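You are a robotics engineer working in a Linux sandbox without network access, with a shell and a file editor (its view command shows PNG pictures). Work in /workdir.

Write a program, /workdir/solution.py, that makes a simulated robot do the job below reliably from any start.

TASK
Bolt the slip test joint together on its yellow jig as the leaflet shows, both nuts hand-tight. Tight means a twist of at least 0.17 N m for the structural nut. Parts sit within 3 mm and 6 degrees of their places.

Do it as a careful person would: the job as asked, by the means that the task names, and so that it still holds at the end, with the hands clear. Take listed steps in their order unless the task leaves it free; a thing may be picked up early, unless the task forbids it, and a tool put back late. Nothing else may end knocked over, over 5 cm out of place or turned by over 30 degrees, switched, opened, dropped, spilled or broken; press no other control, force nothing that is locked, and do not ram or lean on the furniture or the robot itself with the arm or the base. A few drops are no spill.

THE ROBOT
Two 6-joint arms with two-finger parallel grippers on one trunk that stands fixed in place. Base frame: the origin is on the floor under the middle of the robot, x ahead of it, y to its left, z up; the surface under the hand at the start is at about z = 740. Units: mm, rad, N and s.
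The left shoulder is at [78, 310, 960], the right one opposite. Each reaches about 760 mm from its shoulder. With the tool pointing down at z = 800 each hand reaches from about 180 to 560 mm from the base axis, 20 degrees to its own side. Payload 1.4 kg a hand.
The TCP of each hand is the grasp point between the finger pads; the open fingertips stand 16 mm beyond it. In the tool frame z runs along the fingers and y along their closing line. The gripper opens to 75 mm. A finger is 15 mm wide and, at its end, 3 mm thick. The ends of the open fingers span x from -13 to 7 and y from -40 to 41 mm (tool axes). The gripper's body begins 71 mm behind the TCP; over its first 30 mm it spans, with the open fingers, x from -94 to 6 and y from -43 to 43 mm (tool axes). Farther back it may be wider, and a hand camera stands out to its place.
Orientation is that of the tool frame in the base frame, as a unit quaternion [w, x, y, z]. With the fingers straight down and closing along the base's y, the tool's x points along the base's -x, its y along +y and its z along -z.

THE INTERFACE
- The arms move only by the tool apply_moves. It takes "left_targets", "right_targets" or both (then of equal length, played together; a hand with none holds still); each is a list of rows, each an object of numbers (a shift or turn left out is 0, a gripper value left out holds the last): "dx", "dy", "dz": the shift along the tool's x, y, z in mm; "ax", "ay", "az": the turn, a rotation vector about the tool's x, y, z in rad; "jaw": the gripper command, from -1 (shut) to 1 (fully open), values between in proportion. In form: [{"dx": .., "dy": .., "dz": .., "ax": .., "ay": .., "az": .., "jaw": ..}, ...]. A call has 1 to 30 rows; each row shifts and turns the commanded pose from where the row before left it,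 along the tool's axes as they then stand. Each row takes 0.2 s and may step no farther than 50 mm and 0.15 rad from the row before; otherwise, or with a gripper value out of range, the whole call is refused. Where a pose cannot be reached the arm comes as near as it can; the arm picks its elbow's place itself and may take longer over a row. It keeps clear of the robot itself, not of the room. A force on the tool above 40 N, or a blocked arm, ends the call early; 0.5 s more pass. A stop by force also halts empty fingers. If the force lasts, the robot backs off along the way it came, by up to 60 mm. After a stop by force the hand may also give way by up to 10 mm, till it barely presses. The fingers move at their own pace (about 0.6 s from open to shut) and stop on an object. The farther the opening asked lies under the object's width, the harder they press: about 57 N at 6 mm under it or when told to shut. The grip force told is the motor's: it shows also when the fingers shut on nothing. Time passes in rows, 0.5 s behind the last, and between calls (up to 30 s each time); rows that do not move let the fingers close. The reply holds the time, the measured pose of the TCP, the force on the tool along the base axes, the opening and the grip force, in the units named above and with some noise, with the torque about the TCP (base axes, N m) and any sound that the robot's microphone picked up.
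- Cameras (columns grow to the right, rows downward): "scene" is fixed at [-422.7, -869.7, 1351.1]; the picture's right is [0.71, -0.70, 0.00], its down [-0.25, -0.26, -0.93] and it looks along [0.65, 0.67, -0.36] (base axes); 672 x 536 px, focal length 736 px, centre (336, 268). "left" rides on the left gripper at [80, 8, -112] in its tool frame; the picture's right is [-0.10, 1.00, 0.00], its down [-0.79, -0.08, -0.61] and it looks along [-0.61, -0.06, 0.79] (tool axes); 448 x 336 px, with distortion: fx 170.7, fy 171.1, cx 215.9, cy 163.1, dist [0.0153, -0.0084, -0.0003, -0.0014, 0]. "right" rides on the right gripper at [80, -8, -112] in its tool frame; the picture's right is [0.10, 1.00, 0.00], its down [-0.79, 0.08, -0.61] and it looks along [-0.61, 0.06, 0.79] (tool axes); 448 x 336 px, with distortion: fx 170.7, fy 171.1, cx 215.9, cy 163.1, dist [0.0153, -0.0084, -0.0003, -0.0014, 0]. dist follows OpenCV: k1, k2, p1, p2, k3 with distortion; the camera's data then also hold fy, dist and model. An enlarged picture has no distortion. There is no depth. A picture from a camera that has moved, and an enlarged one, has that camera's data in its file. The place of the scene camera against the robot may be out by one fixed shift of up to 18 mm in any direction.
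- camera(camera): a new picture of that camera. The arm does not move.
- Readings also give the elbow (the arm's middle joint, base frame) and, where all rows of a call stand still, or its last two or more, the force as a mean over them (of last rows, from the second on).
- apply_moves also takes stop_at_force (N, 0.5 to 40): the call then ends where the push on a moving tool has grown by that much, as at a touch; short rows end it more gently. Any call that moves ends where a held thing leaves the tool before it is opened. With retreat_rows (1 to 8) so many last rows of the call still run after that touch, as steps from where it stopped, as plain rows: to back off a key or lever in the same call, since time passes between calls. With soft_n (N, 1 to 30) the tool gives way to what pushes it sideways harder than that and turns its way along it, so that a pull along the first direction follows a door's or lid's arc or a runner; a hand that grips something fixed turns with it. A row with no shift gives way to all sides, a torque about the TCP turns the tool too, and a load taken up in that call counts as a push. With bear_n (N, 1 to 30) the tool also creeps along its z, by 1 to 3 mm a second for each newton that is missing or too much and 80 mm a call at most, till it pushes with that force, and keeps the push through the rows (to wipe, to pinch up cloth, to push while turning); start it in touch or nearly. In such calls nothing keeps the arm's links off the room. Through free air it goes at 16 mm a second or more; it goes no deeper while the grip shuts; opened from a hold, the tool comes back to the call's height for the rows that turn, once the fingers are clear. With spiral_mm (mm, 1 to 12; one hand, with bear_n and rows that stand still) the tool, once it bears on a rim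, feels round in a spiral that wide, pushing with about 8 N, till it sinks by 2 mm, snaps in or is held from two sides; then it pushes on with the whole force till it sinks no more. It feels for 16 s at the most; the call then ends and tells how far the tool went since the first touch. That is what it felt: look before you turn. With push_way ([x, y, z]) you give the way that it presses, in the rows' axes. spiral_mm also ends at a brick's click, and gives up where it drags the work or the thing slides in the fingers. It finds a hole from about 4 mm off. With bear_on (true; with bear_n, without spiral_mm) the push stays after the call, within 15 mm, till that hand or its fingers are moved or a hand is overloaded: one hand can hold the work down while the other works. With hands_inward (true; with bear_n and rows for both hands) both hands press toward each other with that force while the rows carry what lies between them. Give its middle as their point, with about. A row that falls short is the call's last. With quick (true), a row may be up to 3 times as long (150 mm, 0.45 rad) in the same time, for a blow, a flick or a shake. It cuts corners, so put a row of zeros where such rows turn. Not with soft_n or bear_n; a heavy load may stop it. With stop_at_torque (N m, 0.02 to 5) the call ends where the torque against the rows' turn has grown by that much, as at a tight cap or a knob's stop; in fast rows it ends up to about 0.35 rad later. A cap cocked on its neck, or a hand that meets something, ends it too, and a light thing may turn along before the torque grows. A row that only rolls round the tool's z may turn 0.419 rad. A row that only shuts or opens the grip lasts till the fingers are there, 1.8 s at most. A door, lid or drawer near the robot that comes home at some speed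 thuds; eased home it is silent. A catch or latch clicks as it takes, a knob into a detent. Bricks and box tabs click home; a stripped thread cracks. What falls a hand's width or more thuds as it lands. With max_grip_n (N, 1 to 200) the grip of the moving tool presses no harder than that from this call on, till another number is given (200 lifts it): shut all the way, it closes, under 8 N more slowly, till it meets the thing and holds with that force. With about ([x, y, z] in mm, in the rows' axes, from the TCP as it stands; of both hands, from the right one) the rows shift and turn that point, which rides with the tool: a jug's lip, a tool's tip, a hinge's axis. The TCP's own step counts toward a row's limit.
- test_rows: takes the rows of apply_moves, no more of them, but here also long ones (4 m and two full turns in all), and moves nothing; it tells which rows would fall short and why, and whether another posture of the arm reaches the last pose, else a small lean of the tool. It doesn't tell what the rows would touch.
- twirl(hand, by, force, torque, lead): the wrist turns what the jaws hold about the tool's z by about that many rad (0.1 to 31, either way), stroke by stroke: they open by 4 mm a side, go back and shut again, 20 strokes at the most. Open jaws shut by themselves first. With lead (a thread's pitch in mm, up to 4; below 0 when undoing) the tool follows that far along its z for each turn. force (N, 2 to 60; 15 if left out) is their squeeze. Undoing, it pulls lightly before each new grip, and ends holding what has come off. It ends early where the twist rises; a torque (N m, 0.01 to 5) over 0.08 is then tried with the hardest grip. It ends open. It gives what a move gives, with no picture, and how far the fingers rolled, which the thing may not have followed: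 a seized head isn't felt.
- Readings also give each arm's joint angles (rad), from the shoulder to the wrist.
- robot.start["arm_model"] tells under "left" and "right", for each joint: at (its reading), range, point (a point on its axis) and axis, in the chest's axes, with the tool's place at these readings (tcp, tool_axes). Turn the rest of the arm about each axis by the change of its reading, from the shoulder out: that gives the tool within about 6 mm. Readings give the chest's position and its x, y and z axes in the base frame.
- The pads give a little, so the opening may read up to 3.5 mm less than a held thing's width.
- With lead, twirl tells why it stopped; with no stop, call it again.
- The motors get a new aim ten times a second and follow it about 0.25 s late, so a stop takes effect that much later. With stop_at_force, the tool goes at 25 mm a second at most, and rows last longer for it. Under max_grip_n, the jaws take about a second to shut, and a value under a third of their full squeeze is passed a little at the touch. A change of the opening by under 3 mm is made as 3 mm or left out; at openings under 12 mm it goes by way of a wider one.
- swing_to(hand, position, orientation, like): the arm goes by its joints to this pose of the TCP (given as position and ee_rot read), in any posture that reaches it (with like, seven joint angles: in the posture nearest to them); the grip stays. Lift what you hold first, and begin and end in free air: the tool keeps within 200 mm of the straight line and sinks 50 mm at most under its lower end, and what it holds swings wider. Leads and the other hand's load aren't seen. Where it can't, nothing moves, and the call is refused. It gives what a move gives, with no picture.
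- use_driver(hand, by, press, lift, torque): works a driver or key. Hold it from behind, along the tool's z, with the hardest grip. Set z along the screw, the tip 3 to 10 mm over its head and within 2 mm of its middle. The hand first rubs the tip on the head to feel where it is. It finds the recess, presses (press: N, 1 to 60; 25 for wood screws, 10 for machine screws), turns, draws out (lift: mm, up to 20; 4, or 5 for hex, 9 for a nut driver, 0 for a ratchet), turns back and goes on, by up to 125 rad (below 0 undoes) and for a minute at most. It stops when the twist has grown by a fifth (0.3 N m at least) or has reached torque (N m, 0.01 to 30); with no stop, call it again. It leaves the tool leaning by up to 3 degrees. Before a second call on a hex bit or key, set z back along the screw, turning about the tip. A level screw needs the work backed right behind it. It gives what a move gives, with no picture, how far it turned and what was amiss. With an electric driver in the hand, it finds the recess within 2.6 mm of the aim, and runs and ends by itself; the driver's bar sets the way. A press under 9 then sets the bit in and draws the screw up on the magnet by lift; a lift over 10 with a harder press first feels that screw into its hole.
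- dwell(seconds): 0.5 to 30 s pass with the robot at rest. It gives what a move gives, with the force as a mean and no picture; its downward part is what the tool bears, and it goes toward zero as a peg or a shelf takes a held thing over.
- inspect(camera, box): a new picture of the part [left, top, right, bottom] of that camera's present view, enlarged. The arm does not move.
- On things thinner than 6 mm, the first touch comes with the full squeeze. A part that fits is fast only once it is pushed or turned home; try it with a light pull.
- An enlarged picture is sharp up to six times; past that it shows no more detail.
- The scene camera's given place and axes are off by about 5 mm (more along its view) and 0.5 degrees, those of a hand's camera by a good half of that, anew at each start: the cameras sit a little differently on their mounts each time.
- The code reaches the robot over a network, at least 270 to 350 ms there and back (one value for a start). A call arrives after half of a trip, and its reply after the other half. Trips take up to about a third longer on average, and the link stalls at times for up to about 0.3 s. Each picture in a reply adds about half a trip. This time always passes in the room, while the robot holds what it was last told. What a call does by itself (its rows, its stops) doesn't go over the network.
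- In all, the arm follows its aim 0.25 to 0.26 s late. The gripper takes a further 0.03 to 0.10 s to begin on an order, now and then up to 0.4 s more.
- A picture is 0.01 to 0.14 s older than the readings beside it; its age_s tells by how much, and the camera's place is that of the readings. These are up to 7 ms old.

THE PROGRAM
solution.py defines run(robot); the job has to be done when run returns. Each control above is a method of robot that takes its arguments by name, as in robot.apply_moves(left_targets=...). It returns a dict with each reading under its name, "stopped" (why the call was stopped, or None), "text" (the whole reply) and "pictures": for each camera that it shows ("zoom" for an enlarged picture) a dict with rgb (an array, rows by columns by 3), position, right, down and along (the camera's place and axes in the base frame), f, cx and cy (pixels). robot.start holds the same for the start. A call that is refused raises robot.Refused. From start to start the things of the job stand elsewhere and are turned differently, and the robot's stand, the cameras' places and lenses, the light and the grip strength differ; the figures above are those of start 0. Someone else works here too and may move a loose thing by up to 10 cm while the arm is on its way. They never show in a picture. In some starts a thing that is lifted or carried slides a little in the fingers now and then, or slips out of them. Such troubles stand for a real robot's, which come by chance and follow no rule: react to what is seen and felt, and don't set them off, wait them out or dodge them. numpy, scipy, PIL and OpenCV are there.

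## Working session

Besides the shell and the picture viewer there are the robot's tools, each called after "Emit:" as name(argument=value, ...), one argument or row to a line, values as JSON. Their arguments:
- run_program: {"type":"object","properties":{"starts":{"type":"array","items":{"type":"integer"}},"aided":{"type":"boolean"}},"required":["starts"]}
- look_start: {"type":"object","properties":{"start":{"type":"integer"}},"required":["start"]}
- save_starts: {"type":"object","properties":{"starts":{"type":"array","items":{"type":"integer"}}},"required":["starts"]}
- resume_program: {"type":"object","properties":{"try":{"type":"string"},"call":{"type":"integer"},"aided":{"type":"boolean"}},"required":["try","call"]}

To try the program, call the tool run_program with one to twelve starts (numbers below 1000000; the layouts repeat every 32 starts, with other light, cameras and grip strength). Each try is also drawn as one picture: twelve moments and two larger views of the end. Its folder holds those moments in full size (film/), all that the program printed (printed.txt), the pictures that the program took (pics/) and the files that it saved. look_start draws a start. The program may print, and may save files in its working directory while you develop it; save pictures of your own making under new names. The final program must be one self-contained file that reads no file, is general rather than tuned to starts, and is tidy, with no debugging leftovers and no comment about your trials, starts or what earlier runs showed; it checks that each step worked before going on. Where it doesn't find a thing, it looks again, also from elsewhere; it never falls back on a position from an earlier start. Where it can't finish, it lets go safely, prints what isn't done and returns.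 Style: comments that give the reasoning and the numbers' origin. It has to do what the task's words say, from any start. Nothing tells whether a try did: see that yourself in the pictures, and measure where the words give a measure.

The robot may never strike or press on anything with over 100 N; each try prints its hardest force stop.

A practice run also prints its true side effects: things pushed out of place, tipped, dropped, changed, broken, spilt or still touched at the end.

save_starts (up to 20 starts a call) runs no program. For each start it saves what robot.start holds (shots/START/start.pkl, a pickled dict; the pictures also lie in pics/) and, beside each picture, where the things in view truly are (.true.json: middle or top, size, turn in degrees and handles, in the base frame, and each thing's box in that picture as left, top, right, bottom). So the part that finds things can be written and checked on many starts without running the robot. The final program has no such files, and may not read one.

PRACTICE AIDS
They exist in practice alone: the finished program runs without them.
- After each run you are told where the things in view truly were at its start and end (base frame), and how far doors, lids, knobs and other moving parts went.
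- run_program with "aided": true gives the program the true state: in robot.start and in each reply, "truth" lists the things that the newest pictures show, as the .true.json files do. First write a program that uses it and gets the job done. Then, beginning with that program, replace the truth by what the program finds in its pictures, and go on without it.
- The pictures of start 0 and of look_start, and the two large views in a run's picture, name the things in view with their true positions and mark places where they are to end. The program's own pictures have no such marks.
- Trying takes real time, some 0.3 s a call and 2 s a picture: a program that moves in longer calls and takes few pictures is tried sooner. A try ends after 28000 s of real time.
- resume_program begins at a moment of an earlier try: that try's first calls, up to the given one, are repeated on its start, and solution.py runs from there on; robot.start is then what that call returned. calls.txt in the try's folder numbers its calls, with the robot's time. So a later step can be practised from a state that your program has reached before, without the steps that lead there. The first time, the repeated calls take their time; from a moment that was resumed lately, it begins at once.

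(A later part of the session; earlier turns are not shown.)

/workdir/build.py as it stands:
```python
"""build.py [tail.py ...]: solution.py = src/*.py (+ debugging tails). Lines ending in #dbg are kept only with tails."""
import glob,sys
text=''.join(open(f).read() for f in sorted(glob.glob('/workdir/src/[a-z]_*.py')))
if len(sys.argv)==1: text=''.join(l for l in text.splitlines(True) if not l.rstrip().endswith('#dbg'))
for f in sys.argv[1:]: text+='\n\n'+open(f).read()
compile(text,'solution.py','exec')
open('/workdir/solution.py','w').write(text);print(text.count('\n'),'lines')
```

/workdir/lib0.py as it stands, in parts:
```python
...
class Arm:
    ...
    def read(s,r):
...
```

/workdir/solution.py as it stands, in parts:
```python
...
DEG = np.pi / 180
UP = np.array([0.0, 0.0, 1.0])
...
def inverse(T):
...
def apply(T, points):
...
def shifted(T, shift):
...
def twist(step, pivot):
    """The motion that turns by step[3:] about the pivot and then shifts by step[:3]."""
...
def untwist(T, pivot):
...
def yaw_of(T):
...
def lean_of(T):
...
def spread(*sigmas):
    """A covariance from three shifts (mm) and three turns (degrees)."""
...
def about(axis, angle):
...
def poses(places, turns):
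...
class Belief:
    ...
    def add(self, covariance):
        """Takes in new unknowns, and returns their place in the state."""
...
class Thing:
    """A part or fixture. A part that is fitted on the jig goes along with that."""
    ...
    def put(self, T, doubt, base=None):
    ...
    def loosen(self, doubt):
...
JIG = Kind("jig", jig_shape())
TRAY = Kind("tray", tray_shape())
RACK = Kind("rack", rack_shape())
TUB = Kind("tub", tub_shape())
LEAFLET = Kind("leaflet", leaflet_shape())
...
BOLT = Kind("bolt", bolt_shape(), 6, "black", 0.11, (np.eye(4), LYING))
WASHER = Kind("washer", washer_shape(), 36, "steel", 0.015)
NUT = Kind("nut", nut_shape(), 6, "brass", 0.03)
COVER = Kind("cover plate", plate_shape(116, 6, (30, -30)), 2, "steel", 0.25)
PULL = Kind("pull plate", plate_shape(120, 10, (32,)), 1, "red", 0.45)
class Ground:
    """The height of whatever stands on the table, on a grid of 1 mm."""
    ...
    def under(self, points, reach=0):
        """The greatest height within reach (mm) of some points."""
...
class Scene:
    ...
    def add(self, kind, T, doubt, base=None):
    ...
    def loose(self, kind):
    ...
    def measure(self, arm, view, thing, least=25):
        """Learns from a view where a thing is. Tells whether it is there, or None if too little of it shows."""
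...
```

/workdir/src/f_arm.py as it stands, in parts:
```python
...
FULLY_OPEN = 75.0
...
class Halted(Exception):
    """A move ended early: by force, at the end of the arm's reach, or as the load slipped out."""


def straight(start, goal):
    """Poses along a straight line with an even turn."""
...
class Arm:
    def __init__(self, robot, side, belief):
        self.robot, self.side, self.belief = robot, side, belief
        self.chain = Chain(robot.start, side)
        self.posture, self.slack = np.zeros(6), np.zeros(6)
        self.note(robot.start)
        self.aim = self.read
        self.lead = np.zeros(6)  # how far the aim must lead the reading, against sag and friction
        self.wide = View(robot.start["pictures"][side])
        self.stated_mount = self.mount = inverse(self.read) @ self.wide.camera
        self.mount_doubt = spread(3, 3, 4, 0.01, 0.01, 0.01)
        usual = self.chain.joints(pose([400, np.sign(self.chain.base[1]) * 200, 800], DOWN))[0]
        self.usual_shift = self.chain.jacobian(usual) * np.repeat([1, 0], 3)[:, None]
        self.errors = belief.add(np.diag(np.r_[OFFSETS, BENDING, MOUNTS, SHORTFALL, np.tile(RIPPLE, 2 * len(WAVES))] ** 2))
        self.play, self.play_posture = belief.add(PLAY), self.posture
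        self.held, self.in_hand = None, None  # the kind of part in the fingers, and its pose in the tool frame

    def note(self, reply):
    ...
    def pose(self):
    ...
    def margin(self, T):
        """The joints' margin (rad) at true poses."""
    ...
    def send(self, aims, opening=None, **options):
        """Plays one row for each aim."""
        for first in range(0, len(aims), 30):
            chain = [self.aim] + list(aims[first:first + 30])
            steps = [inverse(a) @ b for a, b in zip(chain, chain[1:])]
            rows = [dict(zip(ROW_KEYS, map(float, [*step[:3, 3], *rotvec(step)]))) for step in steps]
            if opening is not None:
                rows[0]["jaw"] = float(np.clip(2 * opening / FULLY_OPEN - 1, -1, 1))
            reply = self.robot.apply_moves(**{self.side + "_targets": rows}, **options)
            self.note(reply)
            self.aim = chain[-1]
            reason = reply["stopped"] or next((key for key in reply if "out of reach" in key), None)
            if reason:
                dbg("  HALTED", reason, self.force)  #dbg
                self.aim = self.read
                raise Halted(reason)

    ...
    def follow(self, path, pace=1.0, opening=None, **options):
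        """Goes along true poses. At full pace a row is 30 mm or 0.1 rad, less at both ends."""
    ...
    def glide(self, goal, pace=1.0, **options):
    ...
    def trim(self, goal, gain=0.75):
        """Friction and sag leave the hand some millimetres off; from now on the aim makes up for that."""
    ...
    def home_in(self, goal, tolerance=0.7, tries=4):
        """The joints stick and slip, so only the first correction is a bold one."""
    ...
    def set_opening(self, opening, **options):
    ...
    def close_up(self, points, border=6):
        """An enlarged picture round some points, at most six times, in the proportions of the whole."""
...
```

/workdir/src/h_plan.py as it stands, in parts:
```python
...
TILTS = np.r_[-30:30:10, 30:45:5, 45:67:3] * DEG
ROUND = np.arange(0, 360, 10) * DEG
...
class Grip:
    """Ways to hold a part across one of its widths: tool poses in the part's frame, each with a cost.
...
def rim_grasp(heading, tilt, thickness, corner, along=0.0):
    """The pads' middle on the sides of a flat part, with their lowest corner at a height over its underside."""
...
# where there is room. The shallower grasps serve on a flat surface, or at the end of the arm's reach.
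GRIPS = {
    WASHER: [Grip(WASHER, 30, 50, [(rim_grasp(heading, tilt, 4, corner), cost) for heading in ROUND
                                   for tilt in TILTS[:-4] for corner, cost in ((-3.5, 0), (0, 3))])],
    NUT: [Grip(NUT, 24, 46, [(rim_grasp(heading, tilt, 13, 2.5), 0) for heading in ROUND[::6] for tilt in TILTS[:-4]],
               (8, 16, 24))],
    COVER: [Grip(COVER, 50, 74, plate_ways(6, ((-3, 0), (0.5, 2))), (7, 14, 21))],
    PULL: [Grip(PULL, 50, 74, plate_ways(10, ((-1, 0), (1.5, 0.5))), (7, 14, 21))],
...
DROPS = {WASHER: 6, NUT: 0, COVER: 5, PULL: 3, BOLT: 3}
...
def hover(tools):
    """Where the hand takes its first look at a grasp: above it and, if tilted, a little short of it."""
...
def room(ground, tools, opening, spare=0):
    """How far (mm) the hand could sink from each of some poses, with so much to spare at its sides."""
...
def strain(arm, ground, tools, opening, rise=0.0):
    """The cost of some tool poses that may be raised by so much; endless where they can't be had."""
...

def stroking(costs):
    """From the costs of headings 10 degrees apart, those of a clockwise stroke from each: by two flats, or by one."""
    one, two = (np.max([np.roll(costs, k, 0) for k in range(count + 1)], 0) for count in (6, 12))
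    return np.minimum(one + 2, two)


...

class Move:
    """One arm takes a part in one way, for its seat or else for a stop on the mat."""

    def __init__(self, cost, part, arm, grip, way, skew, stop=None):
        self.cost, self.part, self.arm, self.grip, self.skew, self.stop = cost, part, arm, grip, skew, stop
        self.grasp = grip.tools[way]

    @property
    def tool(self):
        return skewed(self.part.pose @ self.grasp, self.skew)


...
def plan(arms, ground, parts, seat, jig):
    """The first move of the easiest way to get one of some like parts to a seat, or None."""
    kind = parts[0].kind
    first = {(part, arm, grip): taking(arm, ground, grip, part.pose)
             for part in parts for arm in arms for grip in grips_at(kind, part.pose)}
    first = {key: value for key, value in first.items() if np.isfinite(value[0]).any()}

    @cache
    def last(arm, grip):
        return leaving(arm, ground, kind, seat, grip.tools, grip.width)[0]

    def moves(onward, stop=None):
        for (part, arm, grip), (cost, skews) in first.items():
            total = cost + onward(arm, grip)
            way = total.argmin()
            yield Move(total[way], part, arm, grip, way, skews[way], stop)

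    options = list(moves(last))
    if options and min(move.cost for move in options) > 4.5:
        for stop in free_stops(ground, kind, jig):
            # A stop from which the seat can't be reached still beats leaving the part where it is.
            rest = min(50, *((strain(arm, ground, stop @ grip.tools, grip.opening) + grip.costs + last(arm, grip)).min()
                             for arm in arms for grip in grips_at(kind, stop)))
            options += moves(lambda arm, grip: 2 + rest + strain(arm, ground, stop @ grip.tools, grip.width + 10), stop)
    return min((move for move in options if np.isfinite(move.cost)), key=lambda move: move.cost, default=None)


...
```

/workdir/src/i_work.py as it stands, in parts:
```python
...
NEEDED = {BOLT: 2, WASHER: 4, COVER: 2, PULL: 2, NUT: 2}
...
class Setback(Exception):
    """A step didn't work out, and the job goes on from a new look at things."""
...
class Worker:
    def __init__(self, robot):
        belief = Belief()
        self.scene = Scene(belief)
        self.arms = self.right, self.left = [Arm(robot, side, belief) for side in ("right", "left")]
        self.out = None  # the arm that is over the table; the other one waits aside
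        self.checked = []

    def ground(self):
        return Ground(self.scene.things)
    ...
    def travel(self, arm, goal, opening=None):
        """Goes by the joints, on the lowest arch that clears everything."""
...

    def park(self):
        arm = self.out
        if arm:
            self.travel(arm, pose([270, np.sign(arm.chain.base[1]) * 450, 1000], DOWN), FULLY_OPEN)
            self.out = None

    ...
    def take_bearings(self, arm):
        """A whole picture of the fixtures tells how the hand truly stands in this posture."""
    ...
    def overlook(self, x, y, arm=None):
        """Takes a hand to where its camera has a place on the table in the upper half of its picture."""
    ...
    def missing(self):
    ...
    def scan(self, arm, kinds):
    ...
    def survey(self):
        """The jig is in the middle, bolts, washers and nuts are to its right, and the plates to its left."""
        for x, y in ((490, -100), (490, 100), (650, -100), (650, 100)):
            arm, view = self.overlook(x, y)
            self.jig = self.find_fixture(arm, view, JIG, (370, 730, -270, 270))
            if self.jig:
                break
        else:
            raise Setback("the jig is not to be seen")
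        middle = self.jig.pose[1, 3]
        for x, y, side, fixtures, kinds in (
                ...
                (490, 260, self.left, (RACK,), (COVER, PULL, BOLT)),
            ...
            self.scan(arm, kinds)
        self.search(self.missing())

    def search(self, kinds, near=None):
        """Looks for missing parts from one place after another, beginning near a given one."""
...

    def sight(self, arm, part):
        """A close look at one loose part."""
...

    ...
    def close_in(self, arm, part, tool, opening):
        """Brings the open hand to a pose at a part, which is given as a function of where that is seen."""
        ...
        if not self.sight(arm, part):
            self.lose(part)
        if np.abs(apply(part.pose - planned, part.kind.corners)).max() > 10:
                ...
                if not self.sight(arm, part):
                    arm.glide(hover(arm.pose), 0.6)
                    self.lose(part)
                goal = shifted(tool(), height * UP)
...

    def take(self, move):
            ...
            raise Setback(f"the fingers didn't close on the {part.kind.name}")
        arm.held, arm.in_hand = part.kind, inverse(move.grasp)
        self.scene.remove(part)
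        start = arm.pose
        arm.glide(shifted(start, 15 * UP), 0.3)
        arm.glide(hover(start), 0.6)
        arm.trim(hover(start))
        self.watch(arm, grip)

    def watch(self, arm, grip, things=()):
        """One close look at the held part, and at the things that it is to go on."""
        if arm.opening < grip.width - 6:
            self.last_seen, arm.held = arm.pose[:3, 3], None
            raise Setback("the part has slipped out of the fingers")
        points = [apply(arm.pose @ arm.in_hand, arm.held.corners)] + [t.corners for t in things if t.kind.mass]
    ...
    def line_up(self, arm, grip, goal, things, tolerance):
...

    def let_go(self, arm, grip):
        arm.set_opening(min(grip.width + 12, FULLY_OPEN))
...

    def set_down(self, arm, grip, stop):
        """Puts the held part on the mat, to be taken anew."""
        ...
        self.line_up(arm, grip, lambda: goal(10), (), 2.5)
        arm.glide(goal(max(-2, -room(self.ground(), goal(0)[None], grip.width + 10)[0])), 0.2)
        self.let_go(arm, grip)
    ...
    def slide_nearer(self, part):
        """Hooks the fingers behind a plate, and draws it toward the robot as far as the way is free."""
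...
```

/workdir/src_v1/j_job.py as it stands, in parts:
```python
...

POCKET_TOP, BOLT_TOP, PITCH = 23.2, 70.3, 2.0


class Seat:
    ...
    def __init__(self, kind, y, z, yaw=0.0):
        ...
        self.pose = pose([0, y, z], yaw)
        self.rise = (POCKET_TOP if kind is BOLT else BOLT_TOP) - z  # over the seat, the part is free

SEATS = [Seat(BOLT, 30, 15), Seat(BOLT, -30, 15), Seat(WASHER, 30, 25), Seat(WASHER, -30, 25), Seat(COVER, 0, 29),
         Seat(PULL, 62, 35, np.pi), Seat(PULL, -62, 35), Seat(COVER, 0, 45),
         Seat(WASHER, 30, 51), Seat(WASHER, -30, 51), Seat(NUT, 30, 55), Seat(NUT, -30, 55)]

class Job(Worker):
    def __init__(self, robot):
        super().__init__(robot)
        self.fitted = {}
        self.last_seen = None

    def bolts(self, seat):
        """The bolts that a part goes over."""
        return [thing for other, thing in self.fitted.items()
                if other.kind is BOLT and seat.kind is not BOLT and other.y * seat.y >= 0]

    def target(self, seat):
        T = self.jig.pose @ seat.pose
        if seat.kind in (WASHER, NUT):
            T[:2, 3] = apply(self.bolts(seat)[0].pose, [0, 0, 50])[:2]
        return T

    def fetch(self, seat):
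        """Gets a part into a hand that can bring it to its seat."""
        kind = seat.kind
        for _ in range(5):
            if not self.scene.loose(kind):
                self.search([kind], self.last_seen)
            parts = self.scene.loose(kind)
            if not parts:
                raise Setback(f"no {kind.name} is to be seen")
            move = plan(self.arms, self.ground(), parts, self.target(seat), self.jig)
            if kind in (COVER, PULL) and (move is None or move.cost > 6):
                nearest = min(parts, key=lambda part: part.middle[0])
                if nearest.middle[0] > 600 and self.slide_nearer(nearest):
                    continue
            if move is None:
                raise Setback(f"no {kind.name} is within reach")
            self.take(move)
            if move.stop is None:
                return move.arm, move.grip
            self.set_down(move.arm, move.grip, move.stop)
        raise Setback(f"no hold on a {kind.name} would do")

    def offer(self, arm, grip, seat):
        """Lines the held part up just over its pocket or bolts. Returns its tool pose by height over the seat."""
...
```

```bash
cd /workdir; python - <<'E'
import re
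def sub(f,a,b,n=1):
    s=open(f).read();assert s.count(a)>=1,(f,a);assert n==0 or s.count(a)==n,(f,a,s.count(a));open(f,'w').write(s.replace(a,b))
def between(f,a,b,new):
    s=open(f).read();i=s.index(a);j=s.index(b,i) if b else len(s);open(f,'w').write(s[:i]+new+s[j:])
f='src/h_plan.py'
between(f,"def stroking(","class Move",'''def stroking(arm, ground, tools, axis):
    """The cost and the angle of a clockwise stroke from each of some tool poses: by two flats of a nut, or by one."""
    costs = np.array([strain(arm, ground, twist(np.r_[0, 0, 0, -angle * UP], axis) @ tools, NUT_GRIP.opening)
                      for angle in np.arange(0, 121, 20) * DEG])
    one, two = costs[:4].max(0) + 2, costs.max(0)
    return np.minimum(one, two), np.where(two < one, 120, 60) * DEG


def leaving(arm, ground, kind, T, grasps, width):
    """For some ways to hold a part, the cost of fitting it at a pose, and the turn about its axis for that."""
    turns = poses(np.zeros(3), about(2, ROUND if kind is NUT else ROUND[::36 // kind.alike]))
    costs = np.array([stroking(arm, ground, T @ turn @ grasps, T[:3, 3])[0] if kind is NUT
                      else strain(arm, ground, T @ turn @ grasps, width + 10, DROPS[kind]) for turn in turns])
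    return costs.min(0), turns[costs.argmin(0)]


''')
sub(f,'''    NUT: [Grip(NUT, 24, 46, [(rim_grasp(heading, tilt, 13, 2.5), 0) for heading in ROUND[::6] for tilt in TILTS[:-4]],
               (8, 16, 24))],
''','''    NUT: [NUT_GRIP],
''')
sub(f,'''GRIPS = {
''','''NUT_GRIP = Grip(NUT, 24, 44, [(rim_grasp(heading, tilt, 13, 3), 0) for heading in ROUND[::6] for tilt in TILTS[:-2]],
                (8, 16, 24))
GRIPS = {
''')
f='src/f_arm.py'
sub(f,'''        self.held, self.in_hand = None, None  # the kind of part in the fingers, and its pose in the tool frame
''','''        # The kind of part in the fingers, its pose in the tool frame, and its width between them.
        self.held = self.in_hand = self.width = None
''')
sub(f,'''dbg("  HALTED", reason, self.force)''','''dbg("  HALTED", reason, self.force, self.torque)''')
f='src/i_work.py'
s=open(f).read()
s=s.replace("arm, grip, ","arm, ").replace("arm, grip)","arm)")
open(f,'w').write(s)
sub(f,"arm.held, arm.in_hand = part.kind, inverse(move.grasp)","arm.held, arm.in_hand, arm.width = part.kind, inverse(move.grasp), grip.width")
sub(f,"""        arm.glide(shifted(start, 15 * UP), 0.3)
        arm.glide(hover(start), 0.6)
        arm.trim(hover(start))
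        self.watch(arm)
""","""        self.rise(arm)
        self.watch(arm)
""")
sub(f,"""        start = arm.pose
        self.rise""","""        self.rise""")
sub(f,"""        if arm.opening < grip.width - 6:
            self.last_seen, arm.held = arm.pose[:3, 3], None
            raise""","""        if arm.opening < arm.width - 6:
            raise""")
between(f,"    def let_go","    def set_down",'''    def let_go(self, arm):
        arm.set_opening(min(arm.width + 12, FULLY_OPEN))
        arm.held = None
        self.rise(arm)

''')
sub(f,"goal(0)[None], grip.width + 10)","goal(0)[None], arm.width + 10)")
sub(f,'''    def park(self):''','''    def rise(self, arm):
        """Straight up till what is held is off any bolt, and then back a little."""
        arm.lead = untwist(arm.aim @ inverse(arm.read), arm.read[:3, 3])
        start, height = arm.pose, 18
        if arm.held:
            load = apply(start @ arm.in_hand, np.r_[arm.held.corners, arm.held.spots])
            height = max(height, self.ground().under(load, 10).max() - load[:, 2].min() + 6)
        clear = shifted(start, height * UP)
        end = shifted(hover(start), max(height - 50, 0) * UP)
        try:
            arm.follow(np.concatenate([straight(start, clear), straight(clear, end)[1:]]), 0.45)
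            arm.trim(end)
        except OutOfReach:
            pass

    def park(self):''')
s=open(f).read()
s=s.replace("arm.glide(hover(arm.pose), 0.6)\n                    self.lose","self.lose").replace("                    arm.glide(hover(arm.pose), 0.6)\n","").replace("            arm.glide(hover(arm.pose), 0.6)\n","")
open(f,'w').write(s)
between(f,"    def search","    def sight",'''    def search(self, kind, near=None):
        """Looks for missing parts of a kind from one place after another, beginning near a given one."""
        middle = self.jig.pose[1, 3]
        if near is None:
            near = self.jig.pose[:3, 3] + [0, 260 if kind in (COVER, PULL) else -260, 0]
        places = [(x, middle + y) for y in (-330, -170, 0, 170, 330) for x in (330, 560, 720)]
        for x, y in [near[:2]] + sorted(places, key=lambda place: np.linalg.norm(place - near[:2])):
            if kind in self.missing():
                self.scan(self.overlook(x, float(np.clip(y, -480, 480)))[0], NEEDED)

''')
sub(f,"        self.search(self.missing())\n","        for kind in self.missing():\n            self.search(kind)\n")
sub(f,"        self.checked = []\n","        self.checked = []\n        self.jig = self.last_seen = None\n")
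f='src/f_arm.py'
sub(f,'''    """A move ended early: by force, at the end of the arm's reach, or as the load slipped out."""
''','''    """A move ended early: by force or twist, or as the load slipped out."""


class OutOfReach(Halted):
    """The arm came only as near as it could."""
''')
sub(f,"                raise Halted(reason)","                raise Halted(reason) if reply[\"stopped\"] else OutOfReach(reason)")
f='src/j_job.py'
between(f,"class Job(Worker)",None,'''class Job(Worker):
    def __init__(self, robot):
        super().__init__(robot)
        self.fitted = {}

    def bolts(self, seat):
        """The bolts that a part goes over."""
        return [thing for other, thing in self.fitted.items()
                if other.kind is BOLT and seat.kind is not BOLT and other.y * seat.y >= 0]

    def target(self, seat):
        T = self.jig.pose @ seat.pose
        if seat.kind in (WASHER, NUT):
            T[:2, 3] = apply(self.bolts(seat)[0].pose, [0, 0, 50])[:2]
        return T

    def fetch(self, seat):
        """Gets a part into a hand that can bring it to its seat."""
        kind = seat.kind
        for _ in range(5):
            if self.out and self.out.held:
                return self.out
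            self.search(kind, self.last_seen)
            self.last_seen = None
            parts = self.scene.loose(kind)
            if not parts:
                raise Setback(f"no {kind.name} is to be seen")
            move = plan(self.arms, self.ground(), parts, self.target(seat), self.jig)
            if kind in (COVER, PULL) and (move is None or move.cost > 6):
                nearest = min(parts, key=lambda part: part.middle[0])
                if nearest.middle[0] > 600 and self.slide_nearer(nearest):
                    continue
            if move is None:
                raise Setback(f"no {kind.name} is within reach")
            self.take(move)
            if move.stop is not None:
                self.set_down(move.arm, move.stop)
        raise Setback(f"no hold on a {kind.name} would do")

    def offer(self, arm, seat):
        """Lines the held part up just over its pocket or bolts. Returns its tool pose by height over the seat."""
        cost, turn = leaving(arm, self.ground(), seat.kind, self.target(seat), inverse(arm.in_hand)[None], arm.width)

        def goal(height):
            return shifted(self.target(seat) @ turn[0] @ inverse(arm.in_hand), height * UP)

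        dbg("offer", seat.kind.name, seat.y, "cost", float(cost[0]), "ht", ht(goal(0)), "margin", arm.margin(goal(seat.rise)))  #dbg
        things = [self.jig] + self.bolts(seat)
        for bolt in things[1:]:
            bolt.loosen(spread(0.3, 0.3, 0.1, 0.3, 0.3, 1))
        self.travel(arm, goal(seat.rise + 30))
        self.take_bearings(arm)
        self.watch(arm, things)
        arm.glide(goal(seat.rise + 6), 0.5)
        self.line_up(arm, lambda: goal(seat.rise + 6), things, 1.2)
        return goal, things

    def lower(self, arm, seat):
        goal, things = self.offer(arm, seat)
        for _ in range(4):
            drop = max(-1, -room(self.ground(), goal(0)[None], arm.width + 12)[0] + 0.5)
            for height in sorted({max(seat.rise - 8, drop), drop}, reverse=True):
                arm.glide(goal(height), 0.2)
                self.watch(arm, things)
                miss = arm.miss(goal(height))
                dbg("  lowered to", float(height), "miss", deg6(miss), "F", arm.force, tru(seat.kind, arm))  #dbg
                if miss[2] < -5 or np.linalg.norm(miss[3:5]) > 7 * DEG:
                    break
            else:
                return arm.pose @ arm.in_hand
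            arm.glide(shifted(arm.pose, (seat.rise + 6 - height + miss[2]) * UP), 0.3)
            self.line_up(arm, lambda: goal(seat.rise + 6), things, 0.8)
        raise Setback(f"the {seat.kind.name} doesn't go down")

    def confirm(self, arm, seat, T):
        """Looks whether a part that was let go near a pose lies on its seat."""
        target = self.target(seat)
        if seat.kind.alike > 1:
            period = 2 * np.pi / seat.kind.alike
            target = target @ pose(turn=period * np.round(yaw_of(inverse(target) @ T) / period))
        part = self.scene.add(seat.kind, target, spread(1, 1, 2, 2, 2, 3), self.jig)
        view = arm.close_up(np.vstack([part.corners] + [bolt.corners for bolt in self.bolts(seat)]), 14)
        for thing in [self.jig] + self.bolts(seat):
            self.scene.measure(arm, view, thing, 60)
        seen = self.scene.measure(arm, view, part)
        off = untwist(part.pose @ inverse(target), target[:3, 3])
        dbg("confirm", seat.kind.name, seat.y, seen, deg6(off), tru(seat.kind, arm))  #dbg
        part.put(twist(off * [1, 1, 0, 0, 0, 1], target[:3, 3]) @ target, spread(0.4, 0.4, 0.2, 0.2, 0.2, 1.5), self.jig)
        self.fitted[seat] = part

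    # -- the nuts -------------------------------------------------------------------------------

    def stroke(self, arm, seat, angle, pace):
        """Turns the hand clockwise about a bolt and down its thread. Tells whether the twist stopped it."""
        axis = self.target(seat)[:3, 3]
        path = [twist(-turn * np.r_[PITCH / (2 * np.pi) * UP, UP], axis) @ arm.wanted for turn in np.linspace(0, angle, 13)]
        try:
            arm.follow(path, pace, stop_at_torque=HAND_TIGHT)
        except Halted as halt:
            if "torque" not in str(halt):
                raise
            return True
        dbg("  stroke", angle / DEG, "miss", deg6(arm.miss(path[-1])), "F", arm.force, "M", arm.torque)  #dbg
        return False

    def put_nut(self, nut, seat, height, yaw):
        nut.put(pose(self.target(seat)[:3, 3] + height * UP, yaw), spread(0.5, 0.5, 0.7, 1, 1, 4), self.jig)

    def look_at_nut(self, arm, seat, nut):
        """How high a nut stands over its seat, or None if it isn't to be seen on its bolt."""
        cover = self.fitted[SEATS[7]]
        view = arm.close_up(np.r_[nut.corners, cover.corners], 6)
        for thing in (cover, self.bolts(seat)[0]):
            self.scene.measure(arm, view, thing, 60)
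        seen = self.scene.measure(arm, view, nut)
        dbg("  nut", seen, nut.pose[:3, 3] - self.target(seat)[:3, 3], "lean", lean_of(nut.pose) / DEG, "yaw", yaw_of(nut.pose) / DEG, tru(NUT, arm), tru(JIG, arm))  #dbg
        return nut.pose[2, 3] - self.target(seat)[2, 3] if seen else None

    def start_nut(self, arm, seat):
        """Sets the held nut on the bolt's tip, and gives it a first stroke under a light push."""
        goal, things = self.offer(arm, seat)
        arm.glide(goal(seat.rise - 4), 0.15)
        self.watch(arm, things)
        dbg("  nut set, miss", deg6(arm.miss(goal(seat.rise - 4))), "F", arm.force, tru(NUT, arm))  #dbg
        angle = stroking(arm, self.ground(), goal(0)[None], self.target(seat)[:3, 3])[1][0]
        self.stroke(arm, seat, angle, 0.6)
        self.watch(arm, things)
        T = arm.pose @ arm.in_hand
        dbg("  nut started", T[:3, 3] - self.target(seat)[:3, 3], "lean", lean_of(T) / DEG, tru(NUT, arm))  #dbg
        arm.set_opening(NUT_GRIP.opening)
        arm.held = None
        nut = self.scene.add(NUT, T, spread(1, 1, 1, 1, 1, 1))
        self.put_nut(nut, seat, T[2, 3] - self.target(seat)[2, 3], yaw_of(T))
        self.fitted[seat] = nut

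    def run_down(self, seat):
        nut, arm = self.fitted[seat], self.out
        axis = self.target(seat)[:3, 3]
        stops = 0
        for _ in range(40):
            ground = Ground([thing for thing in self.scene.things if thing is not nut])
            options = [(each, *stroking(each, ground, nut.pose @ NUT_GRIP.tools, axis)) for each in self.arms]
            best, costs, angles = min(options, key=lambda option: option[1].min() + (option[0] is not arm))
            grasp, angle = NUT_GRIP.tools[costs.argmin()], angles[costs.argmin()]
            dbg(" regrip", best.side, ht(nut.pose @ grasp), "cost", float(costs.min()), angle / DEG)  #dbg

            def tool():
                return pose(nut.pose[:3, 3], yaw_of(nut.pose)) @ grasp

            if best is arm:
                ends = [shifted(T, 3 * UP) for T in (arm.wanted, tool())]
                arm.follow(np.concatenate([[arm.wanted], straight(*ends), [tool()]]), 1.4)
            else:
                self.rise(arm)
                arm = best
                self.close_in(arm, nut, tool, NUT_GRIP.opening)
            height = self.look_at_nut(arm, seat, nut)
            if height is None:
                raise Setback("the nut isn't on its bolt")
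            arm.home_in(tool(), 1.2, 3)
            arm.set_opening(0)
            dbg("  shut", arm.opening, deg6(arm.miss(tool())), "F", arm.force, "M", arm.torque)  #dbg
            before = arm.pose
            tight = self.stroke(arm, seat, angle, 0.9 if height > 1.6 else 0.3)
            turned = yaw_of(arm.pose @ inverse(before))
            arm.set_opening(NUT_GRIP.opening)
            self.put_nut(nut, seat, height + turned * PITCH / (2 * np.pi), yaw_of(nut.pose) + turned)
            dbg("  turned", turned / DEG, tight)  #dbg
            stops = stops + 1 if tight else 0
            if stops >= 2:
                self.rise(arm)
                self.look_at_nut(arm, seat, nut)
                return

    # -- the whole job --------------------------------------------------------------------------

    def fit_part(self, seat):
        arm = self.fetch(seat)
        if seat.kind is NUT:
            self.start_nut(arm, seat)
            self.run_down(seat)
        else:
            T = self.lower(arm, seat)
            self.let_go(arm)
            self.confirm(arm, seat, T)

    def recover(self):
        arm = self.out
        if arm.held:
            arm.set_opening(0)
            if arm.opening < arm.width - 6:
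                self.last_seen, arm.held = arm.pose[:3, 3], None
        self.rise(arm)

    def work(self):
        if not self.jig:  #dbg
            self.survey()  #dbg
        for seat in SEATS:
            if seat in self.fitted: continue  #dbg
            checkpoint(self)  #dbg
            for _ in range(5):
                try:
                    self.fit_part(seat)
                    break
                except (Setback, Halted) as setback:
                    dbg("SETBACK", setback)  #dbg
                    if seat in self.fitted: raise  #dbg
                    self.recover()
            else:
                raise Setback("too many")
        self.park()


def run(robot):
    job = Job(robot)
    restore(job)  #dbg
    try:
        job.work()
    except (Setback, Halted) as reason:
        print("Not done:", reason)
''')
sub(f,"POCKET_TOP, BOLT_TOP, PITCH = 23.2, 70.3, 2.0\n","POCKET_TOP, BOLT_TOP, PITCH = 23.2, 70.3, 2.0\nHAND_TIGHT = 0.3\n")
E
cat > rec.py <<'E'
# ---- recording wrapper (development only)
import pickle as _pk, time as _tm, traceback as _tb, os as _os
_RESUME=None
class _Rec:
    def __init__(s,robot):
        s._r=robot;s.start=robot.start;s.Refused=robot.Refused;s.t=0.;s.truth=[];s.n0=0
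        if _RESUME:
            s.ck=_pk.load(open(_RESUME,'rb'));s.start=s.ck['start'];s.n0=s.ck['call']
            for p in s.start['pictures'].values(): p['rgb']=np.full((336,448,3),99,np.uint8)
        s.log=[('start',{},s._slim(s.start))]
    def _slim(s,r):
        r=dict(r)
        if 'pictures' in r: r['pictures']={k:{a:b for a,b in p.items() if a!='rgb'} for k,p in r['pictures'].items()}
        return r
    def __getattr__(s,name):
        f=getattr(s._r,name)
        def call(**kw):
            r=f(**kw);s.log.append((name,kw,s._slim(r)));s.t=r.get('time_s',s.t)
            if r.get('pictures'): s.truth=r.get('truth',[])
            return r
        return call
_LOGF=None;_R=None
def dbg(*a):
    _LOGF.write('%3d %6.1f '%(_R.n0+len(_R.log)-1,_R.t)+' '.join(str(np.round(x,2).tolist()) if isinstance(x,(np.ndarray,float)) else str(x) for x in a)+'\n');_LOGF.flush()
def deg6(v): return np.round(np.asarray(v)/[1,1,1,DEG,DEG,DEG],1)
def chi(r): H,P,s,C=r.lesson;return float(np.sqrt(s@np.linalg.solve(P,s)))
def tru(kind,arm):
    c=[t for t in _R.truth if kind.name in t['name'] and 'board' not in t['name'] and 'centre' in t]
    if not c: return ''
    t=min(c,key=lambda t:np.linalg.norm(t['centre']-arm.pose[:3,3]));return 'TRUE %s y%s t%s'%([int(v) for v in t['centre']],int(t['yaw']),t.get('tilt'))
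_run=run
def run(robot):
    global _LOGF,_R
    _LOGF=open('dbg.txt','w');_R=_Rec(robot);t=_tm.time();c=_tm.process_time()
    try: _run(_R)
    finally:
        dbg('end; real %.0f s, cpu %.0f s'%(_tm.time()-t,_tm.process_time()-c));_pk.dump(_R.log,open('rec.pkl','wb'))
def ht(T): return '%d/%d'%(np.degrees(np.arctan2(-T[0,1],T[1,1])),-np.degrees(np.arcsin(T[2,0])))
_KINDS={k.name:k for k in (JIG,TRAY,RACK,TUB,LEAFLET,BOLT,WASHER,NUT,COVER,PULL)}
def checkpoint(job):
    S=job.scene;al=S.things+S.spares;ix=lambda t:None if t is None else al.index(t);n=_R.n0+len(_R.log)-1
    d=dict(mean=S.belief.mean,cov=np.float64(S.belief.covariance),n=len(S.things),things=[(t.kind.name,t.block,t.origin,ix(t.base)) for t in al],call=n,
           fitted={SEATS.index(s):ix(t) for s,t in job.fitted.items()},out=job.out and job.out.side,jig=ix(job.jig),
           arms=[{k:v for k,v in a.__dict__.items() if k not in('robot','belief','chain','wide','held')} for a in job.arms],start=_R.log[0][2])
    dbg('CHECKPOINT',len(job.fitted))
    if len(job.fitted) in (0,5,10): _pk.dump(d,open('ck%d.pkl'%len(job.fitted),'wb'))
def restore(job):
    if not _RESUME: return
    d=_R.ck;S=job.scene;al=[Thing(S.belief) for _ in d['things']];S.belief.mean,S.belief.covariance=d['mean'],d['cov']
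    for t,(k,b,o,base) in zip(al,d['things']): t.kind,t.block,t.origin,t.base=_KINDS[k],b,o,None if base is None else al[base]
    S.things,S.spares=al[:d['n']],al[d['n']:];job.fitted={SEATS[k]:al[v] for k,v in d['fitted'].items()};job.jig=al[d['jig']]
    for a,v in zip(job.arms,d['arms']): a.__dict__.update(v)
    job.out=next((a for a in job.arms if a.side==d['out']),None);job.checked=list(job.arms)
E
python build.py rec.py; python -m pyflakes solution.py 2>&1 | head; (python t30.py 0 1 3 5 16 23 & python t30.py 24 27 28 4 7 2; wait) | cut -c1-330
```

```text
2012 lines
python3.13: No module named pyflakes
24: bolt731R c7.8 0/44 m0.42 >mat bolt402L c5.1 59/-27 m0.57; hook(was 99.0) c1.0 0/51 m0.60 pull588L c4.6 -75/34 m0.60 sk[14.  0.] >mat pull400R c0.9 89/29 m1.11; cove513L c4.4 -89/19 m0.71 >mat cove340R c2.0 89/35 m0.94; [24s]
0: bolt722R c7.5 0/40 m0.44 >mat bolt402L c5.2 59/-35 m0.53; hook(was 16.7) c0.9 -1/48 m0.58 pull580L c4.3 -83/34 m0.47 sk[7. 0.] >mat pull400R c0.8 89/29 m1.08; cove505L c3.4 -83/53 m0.61 sk[7. 0.]; [24s]
1: bolt759R c3.8 11/59 m0.37; pull595L c3.7 -71/45 m0.62 sk[21.  0.]; hook(was 99.0) c0.9 -2/48 m0.63 pull590L c3.9 -70/45 m0.71 sk[21.  0.]; cove435L c3.2 80/39 m0.40 sk[-7.  0.]; nut581R c3.4 -43/45 m0.92; [17s]
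27: bolt772R c7.1 9/62 m0.31; pull595L c4.0 -71/40 m0.53 sk[21.  0.]; hook(was 99.0) c0.9 -2/48 m0.63 pull590L c4.1 -70/45 m0.59 sk[21.  0.]; nut579R c3.4 -57/45 m0.81; [21s]
3: hook(was 8.3) c0.9 5/47 m0.58 pull583L c3.9 -77/29 m0.54 sk[7. 0.] >mat pull340R c0.9 89/29 m1.00; cove509L c4.3 -83/19 m0.78 >mat cove340R c2.0 89/35 m0.94; [23s]
28: pull591L c3.9 -72/45 m0.57 sk[21.  0.]; hook(was 99.0) c0.8 -3/47 m0.69 pull586L c4.0 -72/45 m0.67 sk[21.  0.]; nut534R c3.4 -36/45 m0.98; [27s]
5: bolt784R c6.7 0/62 m0.24; hook(was 99.0) c0.8 -2/45 m0.58 pull582L c4.5 -78/50 m0.57 sk[14.  0.]; cove427L c4.0 -78/45 m0.50 sk[14.  0.]; [20s]
4: hook(was 99.0) c0.8 1/48 m0.69 pull586L c4.4 -74/47 m0.51 sk[14.  0.]; cove431L c3.8 -81/45 m0.39 sk[7. 0.]; [17s]
16: bolt793R c10.8 7/66 m0.20 sk[4. 0.]; hook(was 99.0) c0.8 0/48 m0.69 pull586L c4.3 -75/47 m0.54 sk[14.  0.]; cove431L c3.8 -82/45 m0.40 sk[7. 0.]; [17s]
7: pull587L c3.4 -73/40 m0.66 sk[21.  0.]; hook(was 99.0) c0.8 -4/45 m0.58 pull582L c5.0 -72/48 m0.68 sk[21.  0.]; cove428L c3.9 72/45 m0.54 sk[-14.   0.]; [21s]
23: pull587L c5.8 -73/45 m0.40 sk[21.  0.]; hook(was 13.8) c0.8 -4/45 m0.54 pull582L c4.8 -73/45 m0.52 sk[21.  0.]; nut580R c3.3 0/45 m1.22; [28s]
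2: bolt716R c8.8 0/39 m0.52 sk[  0. -10.] >mat bolt402L c5.2 59/-35 m0.53; hook(was 7.5) c0.9 6/47 m0.63 pull581L c3.7 -75/29 m0.60 sk[7. 0.] >mat pull340R c0.9 89/29 m0.92; cove507L c3.1 -82/53 m0.60; [25s]
```

```bash
cd /workdir; python - <<'E'
s=open('src/j_job.py').read()
s=s.replace("        if not self.jig:  #dbg\n            self.survey()  #dbg\n","        self.survey()\n");open('src/j_job.py','w').write(s)
s=open('rec.py').read();s=s.replace("job.checked=list(job.arms)","job.checked=list(job.arms);job.survey=lambda:None");open('rec.py','w').write(s)
E
python build.py rec.py
```

```text
2011 lines
```

Emit:
run_program(
  starts=[7,16,3,23],
  aided=true,
)

```text
start 7: the program crashed; ended at 234 s after 118 calls; force stops 0; side effects: sj washer10 is still touched; picture: runs/011_start7/film.png
truly, at the start (base frame, mm): cover plate middle [428.0, 291.0, 761.0], turned -94.0 degrees; cover plate middle [507.0, 285.0, 761.0], turned -94.0 degrees; pull plate middle [587.0, 279.0, 763.0], turned 86.0 degrees; pull plate middle [667.0, 272.0, 763.0], turned -94.0 degrees; structural bolt middle [634.0, 150.0, 768.0], turned 120.0 degrees; hardened washer middle [470.0, -185.0, 760.0], turned -90.0 degrees; hardened washer middle [540.0, -185.0, 760.0], turned -90.0 degrees; structural bolt middle [389.0, -301.0, 768.0], turned 31.0 degrees; hardened washer middle [470.0, -255.0, 760.0], turned -90.0 degrees; hardened washer middle [540.0, -255.0, 760.0], turned -90.0 degrees; structural nut middle [490.0, -325.0, 754.0], turned -90.0 degrees; structural nut middle [580.0, -325.0, 754.0], turned -90.0 degrees; yellow duster middle [503.0, 535.0, 756.0], its own corners [[500.0, 508.0, 740.0], [565.0, 472.0, 757.0], [562.0, 596.0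, 711.0], [425.0, 555.0, 741.0]], 24% lying open; plate board middle [547.0, 282.0, 749.0], turned -94.0 degrees; blue t-shirt middle [611.0, -484.0, 790.0], its own corners (two of the hem, then the upper outer ends) [[653.0, -388.0, 746.0], [635.0, -418.0, 745.0], [571.0, -387.0, 774.0], [585.0, -389.0, 748.0]], the middle of its top edge [590.0, -540.0, 825.0], 12% lying open; laundry tub middle [605.0, -488.0, 780.0], turned -90.0 degrees
truly, at the end (base frame, mm): cover plate middle [428.0, 291.0, 761.0], turned -94.0 degrees; cover plate middle [507.0, 285.0, 761.0], turned -94.0 degrees; pull plate middle [587.0, 279.0, 763.0], turned 86.0 degrees; pull plate middle [667.0, 272.0, 763.0], turned -94.0 degrees; structural bolt middle [550.0, 30.0, 784.0], turned 90.0 degrees; hardened washer middle [470.0, -185.0, 760.0], turned -90.0 degrees; hardened washer middle [557.0, 35.0, 819.0], turned -72.0 degrees; structural bolt middle [550.0, -30.0, 784.0], turned -30.0 degrees; hardened washer middle [470.0, -255.0, 760.0], turned -90.0 degrees; hardened washer middle [540.0, -255.0, 760.0], turned -90.0 degrees; structural nut middle [490.0, -325.0, 754.0], turned -90.0 degrees; structural nut middle [580.0, -325.0, 754.0], turned -90.0 degrees; slip joint jig middle [550.0, 0.0, 762.0], turned -90.0 degrees; slip joint leaflet middle [820.0, 16.0, 873.0], turned -89.0 degrees; plate board middle [547.0, 282.0, 749.0], turned -94.0 degrees; bolt board middle [560.0, -255.0, 750.0], turned -90.0 degrees
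Traceback (most recent call last):
  File "solution.py", line 1993, in run
    try: _run(_R)
         ~~~~^^^^
  File "solution.py", line 1954, in run
    job.work()
    ~~~~~~~~^^
  File "solution.py", line 1939, in work
    self.fit_part(seat)
    ~~~~~~~~~~~~~^^^^^^
  File "solution.py", line 1920, in fit_part
    T = self.lower(arm, seat)
  File "solution.py", line 1809, in lower
    self.line_up(arm, lambda: goal(seat.rise + 6), things, 0.8)
    ~~~~~~~~~~~~^^^^^^^^^^^^^^^^^^^^^^^^^^^^^^^^^^^^^^^^^^^^^^^
  File "solution.py", line 1671, in line_up
    arm.home_in(goal(), 0.7 * tolerance, 3)
    ~~~~~~~~~~~^^^^^^^^^^^^^^^^^^^^^^^^^^^^
  File "solution.py", line 948, in home_in
    self.send([self.aim_for(goal)])
    ~~~~~~~~~^^^^^^^^^^^^^^^^^^^^^^
  File "solution.py", line 903, in send
    reply = self.robot.apply_moves(**{self.side + "_targets": rows}, **options)
  File "solution.py", line 1976, in call
    r=f(**kw);s.log.append((name,kw,s._slim(r)));s.t=r.get('time_s',s.t)
Refused: row 1 steps farther than a row can; nothing moved

start 16: the program ran to its end; ended at 1518 s after 784 calls; force stops 0; side effects: none; picture: runs/011_start16/film.png
truly, at the start (base frame, mm): cover plate middle [431.0, 276.0, 761.0], turned -90.0 degrees; cover plate middle [511.0, 276.0, 761.0], turned -90.0 degrees; pull plate middle [591.0, 275.0, 763.0], turned 90.0 degrees; pull plate middle [671.0, 275.0, 763.0], turned -90.0 degrees; structural bolt middle [793.0, -226.0, 768.0], turned 104.0 degrees; hardened washer middle [470.0, -185.0, 760.0], turned -90.0 degrees; hardened washer middle [540.0, -185.0, 760.0], turned -90.0 degrees; structural bolt middle [410.0, -283.0, 768.0], turned -23.0 degrees; hardened washer middle [470.0, -255.0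, 760.0], turned -90.0 degrees; hardened washer middle [540.0, -255.0, 760.0], turned -90.0 degrees; structural nut middle [490.0, -325.0, 754.0], turned -90.0 degrees; structural nut middle [580.0, -325.0, 754.0], turned -90.0 degrees; plate board middle [551.0, 276.0, 749.0], turned -90.0 degrees; slip joint jig middle [550.0, 0.0, 762.0], turned -90.0 degrees; blue t-shirt middle [611.0, -484.0, 790.0], its own corners (two of the hem, then the upper outer ends) [[653.0, -388.0, 746.0], [635.0, -418.0, 745.0], [571.0, -387.0, 774.0], [585.0, -389.0, 748.0]], the middle of its top edge [590.0, -540.0, 825.0], 12% lying open; laundry tub middle [605.0, -488.0, 780.0], turned -90.0 degrees
truly, at the end (base frame, mm): cover plate middle [551.0, 1.0, 789.0], turned -89.0 degrees; cover plate middle [550.0, 1.0, 773.0], turned -91.0 degrees; pull plate middle [551.0, 62.0, 781.0], turned 91.0 degrees; pull plate middle [550.0, -61.0, 781.0], turned -89.0 degrees; structural bolt middle [550.0, -30.0, 784.0], turned 146.0 degrees; hardened washer middle [550.0, 30.0, 794.0], turned -39.0 degrees; structural bolt middle [550.0, 30.0, 784.0], turned -34.0 degrees; hardened washer middle [549.0, -30.0, 794.0], turned -115.0 degrees; structural nut middle [550.0, -30.0, 803.0], turned 43.0 degrees; structural nut middle [550.0, 30.0, 803.0], turned -32.0 degrees; yellow duster middle [503.0, 535.0, 756.0], its own corners [[500.0, 508.0, 740.0], [565.0, 472.0, 757.0], [562.0, 596.0, 711.0], [425.0, 555.0, 741.0]], 24% lying open; blue t-shirt middle [611.0, -484.0, 790.0], its own corners (two of the hem, then the upper outer ends) [[653.0, -388.0, 746.0], [635.0, -418.0, 745.0], [571.0, -387.0, 774.0], [585.0, -389.0, 748.0]], the middle of its top edge [590.0, -540.0,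 825.0], 12% lying open; laundry tub middle [605.0, -488.0, 780.0], turned -90.0 degrees; plate board middle [551.0, 276.0, 749.0], turned -90.0 degrees; bolt board middle [560.0, -255.0, 750.0], turned -90.0 degrees

start 3: the program ran to its end; ended at 322 s after 174 calls; force stops 2, the hardest at 40 N; side effects: sj cover1 is still touched; picture: runs/011_start3/film.png
truly, at the start (base frame, mm): cover plate middle [429.0, 182.0, 761.0], turned -84.0 degrees; cover plate middle [509.0, 191.0, 761.0], turned -84.0 degrees; pull plate middle [588.0, 200.0, 763.0], turned 96.0 degrees; pull plate middle [668.0, 209.0, 763.0], turned -84.0 degrees; structural bolt middle [655.0, -309.0, 776.0], turned 149.0 degrees; hardened washer middle [461.0, -285.0, 760.0], turned -93.0 degrees; hardened washer middle [531.0, -288.0, 760.0], turned -93.0 degrees; structural bolt middle [383.0, -313.0, 768.0], turned 56.0 degrees; hardened washer middle [458.0, -354.0, 760.0], turned -93.0 degrees; hardened washer middle [528.0, -358.0, 760.0], turned -93.0 degrees; structural nut middle [488.0, -404.0, 754.0], turned -6.0 degrees; structural nut middle [564.0, -429.0, 754.0], turned -93.0 degrees; yellow duster middle [503.0, 435.0, 756.0], its own corners [[500.0, 408.0, 740.0], [565.0, 372.0, 757.0], [562.0, 496.0, 711.0], [425.0, 455.0, 741.0]], 24% lying open; plate board middle [548.0, 196.0, 749.0], turned -84.0 degrees; bolt board middle [548.0, -359.0, 750.0], turned -93.0 degrees
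truly, at the end (base frame, mm): cover plate middle [429.0, 182.0, 761.0], turned -84.0 degrees; cover plate middle [548.0, -98.0, 783.0], turned -91.0 degrees; pull plate middle [588.0, 200.0, 763.0], turned 96.0 degrees; pull plate middle [668.0, 209.0, 763.0], turned -84.0 degrees; structural bolt middle [548.0, -129.0, 785.0], turned 150.0 degrees; hardened washer middle [549.0, -129.0, 769.0], turned -76.0 degrees; hardened washer middle [531.0, -288.0, 760.0], turned -93.0 degrees; structural bolt middle [550.0, -69.0, 784.0], turned 150.0 degrees; hardened washer middle [458.0, -354.0, 760.0], turned -93.0 degrees; hardened washer middle [549.0, -69.0, 768.0], turned -73.0 degrees; structural nut middle [488.0, -404.0, 754.0], turned -6.0 degrees; structural nut middle [564.0, -429.0, 754.0], turned -93.0 degrees; slip joint jig middle [550.0, -100.0, 762.0], turned -90.0 degrees; slip joint leaflet middle [816.0, -138.0, 873.0], turned -91.0 degrees; bolt board middle [548.0, -359.0, 750.0], turned -93.0 degrees; plate board middle [548.0, 196.0, 749.0], turned -84.0 degrees
Not done: stopped in row 2 (left hand): the force on the tool passed its limit at 40 N (the readings are from after the stop); the commanded pose is now the measured one

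start 23: the program crashed; ended at 718 s after 466 calls; force stops 0; side effects: sj washer11 is still touched; picture: runs/011_start23/film.png
truly, at the start (base frame, mm): cover plate middle [428.0, 364.0, 761.0], turned -94.0 degrees; cover plate middle [507.0, 358.0, 761.0], turned -94.0 degrees; pull plate middle [587.0, 353.0, 763.0], turned 86.0 degrees; pull plate middle [667.0, 347.0, 763.0], turned -94.0 degrees; structural bolt middle [409.0, -127.0, 768.0], turned 149.0 degrees; hardened washer middle [470.0, -85.0, 760.0], turned -90.0 degrees; hardened washer middle [540.0, -85.0, 760.0], turned -90.0 degrees; structural bolt middle [634.0, -70.0, 776.0], turned -32.0 degrees; hardened washer middle [470.0, -155.0, 760.0], turned -90.0 degrees; hardened washer middle [540.0, -155.0, 760.0], turned -90.0 degrees; structural nut middle [500.0, -230.0, 754.0], turned -23.0 degrees; structural nut middle [580.0, -225.0, 754.0], turned -90.0 degrees; plate board middle [547.0, 355.0, 749.0], turned -94.0 degrees; slip joint jig middle [550.0, 100.0, 762.0], turned -90.0 degrees; blue t-shirt middle [611.0, -384.0, 790.0], its own corners (two of the hem, then the upper outer ends) [[653.0, -288.0, 746.0], [635.0, -318.0, 745.0], [571.0, -287.0, 774.0], [585.0, -289.0, 748.0]], the middle of its top edge [590.0, -440.0, 825.0], 12% lying open; laundry tub middle [605.0, -388.0, 780.0], turned -90.0 degrees
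truly, at the end (base frame, mm): cover plate middle [551.0, 100.0, 773.0], turned 90.0 degrees; cover plate middle [550.0, 100.0, 789.0], turned 90.0 degrees; pull plate middle [551.0, 163.0, 781.0], turned 90.0 degrees; pull plate middle [550.0, 37.0, 781.0], turned -90.0 degrees; structural bolt middle [550.0, 130.0, 784.0], turned 150.0 degrees; hardened washer middle [551.0, 130.0, 794.0], turned -82.0 degrees; structural bolt middle [551.0, 70.0, 784.0], turned -30.0 degrees; hardened washer middle [554.0, 72.0, 813.0], turned -63.0 degrees; structural nut middle [500.0, -230.0, 754.0], turned -23.0 degrees; structural nut middle [580.0, -225.0, 754.0], turned -90.0 degrees; slip joint jig middle [550.0, 100.0, 762.0], turned -90.0 degrees; bolt board middle [560.0, -155.0, 750.0], turned -90.0 degrees; slip joint leaflet middle [824.0, 98.0, 873.0], turned -89.0 degrees; plate board middle [547.0, 355.0, 749.0], turned -94.0 degrees; yellow duster middle [503.0, 635.0, 756.0], its own corners [[500.0, 608.0, 740.0], [565.0, 572.0, 757.0], [562.0, 696.0, 711.0], [425.0, 655.0, 741.0]], 24% lying open
Traceback (most recent call last):
  File "solution.py", line 1993, in run
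    try: _run(_R)
         ~~~~^^^^
  File "solution.py", line 1954, in run
    job.work()
    ~~~~~~~~^^
  File "solution.py", line 1939, in work
    self.fit_part(seat)
    ~~~~~~~~~~~~~^^^^^^
  File "solution.py", line 1920, in fit_part
    T = self.lower(arm, seat)
  File "solution.py", line 1809, in lower
    self.line_up(arm, lambda: goal(seat.rise + 6), things, 0.8)
    ~~~~~~~~~~~~^^^^^^^^^^^^^^^^^^^^^^^^^^^^^^^^^^^^^^^^^^^^^^^
  File "solution.py", line 1671, in line_up
    arm.home_in(goal(), 0.7 * tolerance, 3)
    ~~~~~~~~~~~^^^^^^^^^^^^^^^^^^^^^^^^^^^^
  File "solution.py", line 948, in home_in
    self.send([self.aim_for(goal)])
    ~~~~~~~~~^^^^^^^^^^^^^^^^^^^^^^
  File "solution.py", line 903, in send
    reply = self.robot.apply_moves(**{self.side + "_targets": rows}, **options)
  File "solution.py", line 1976, in call
    r=f(**kw);s.log.append((name,kw,s._slim(r)));s.t=r.get('time_s',s.t)
Refused: row 1 steps farther than a row can; nothing moved
```

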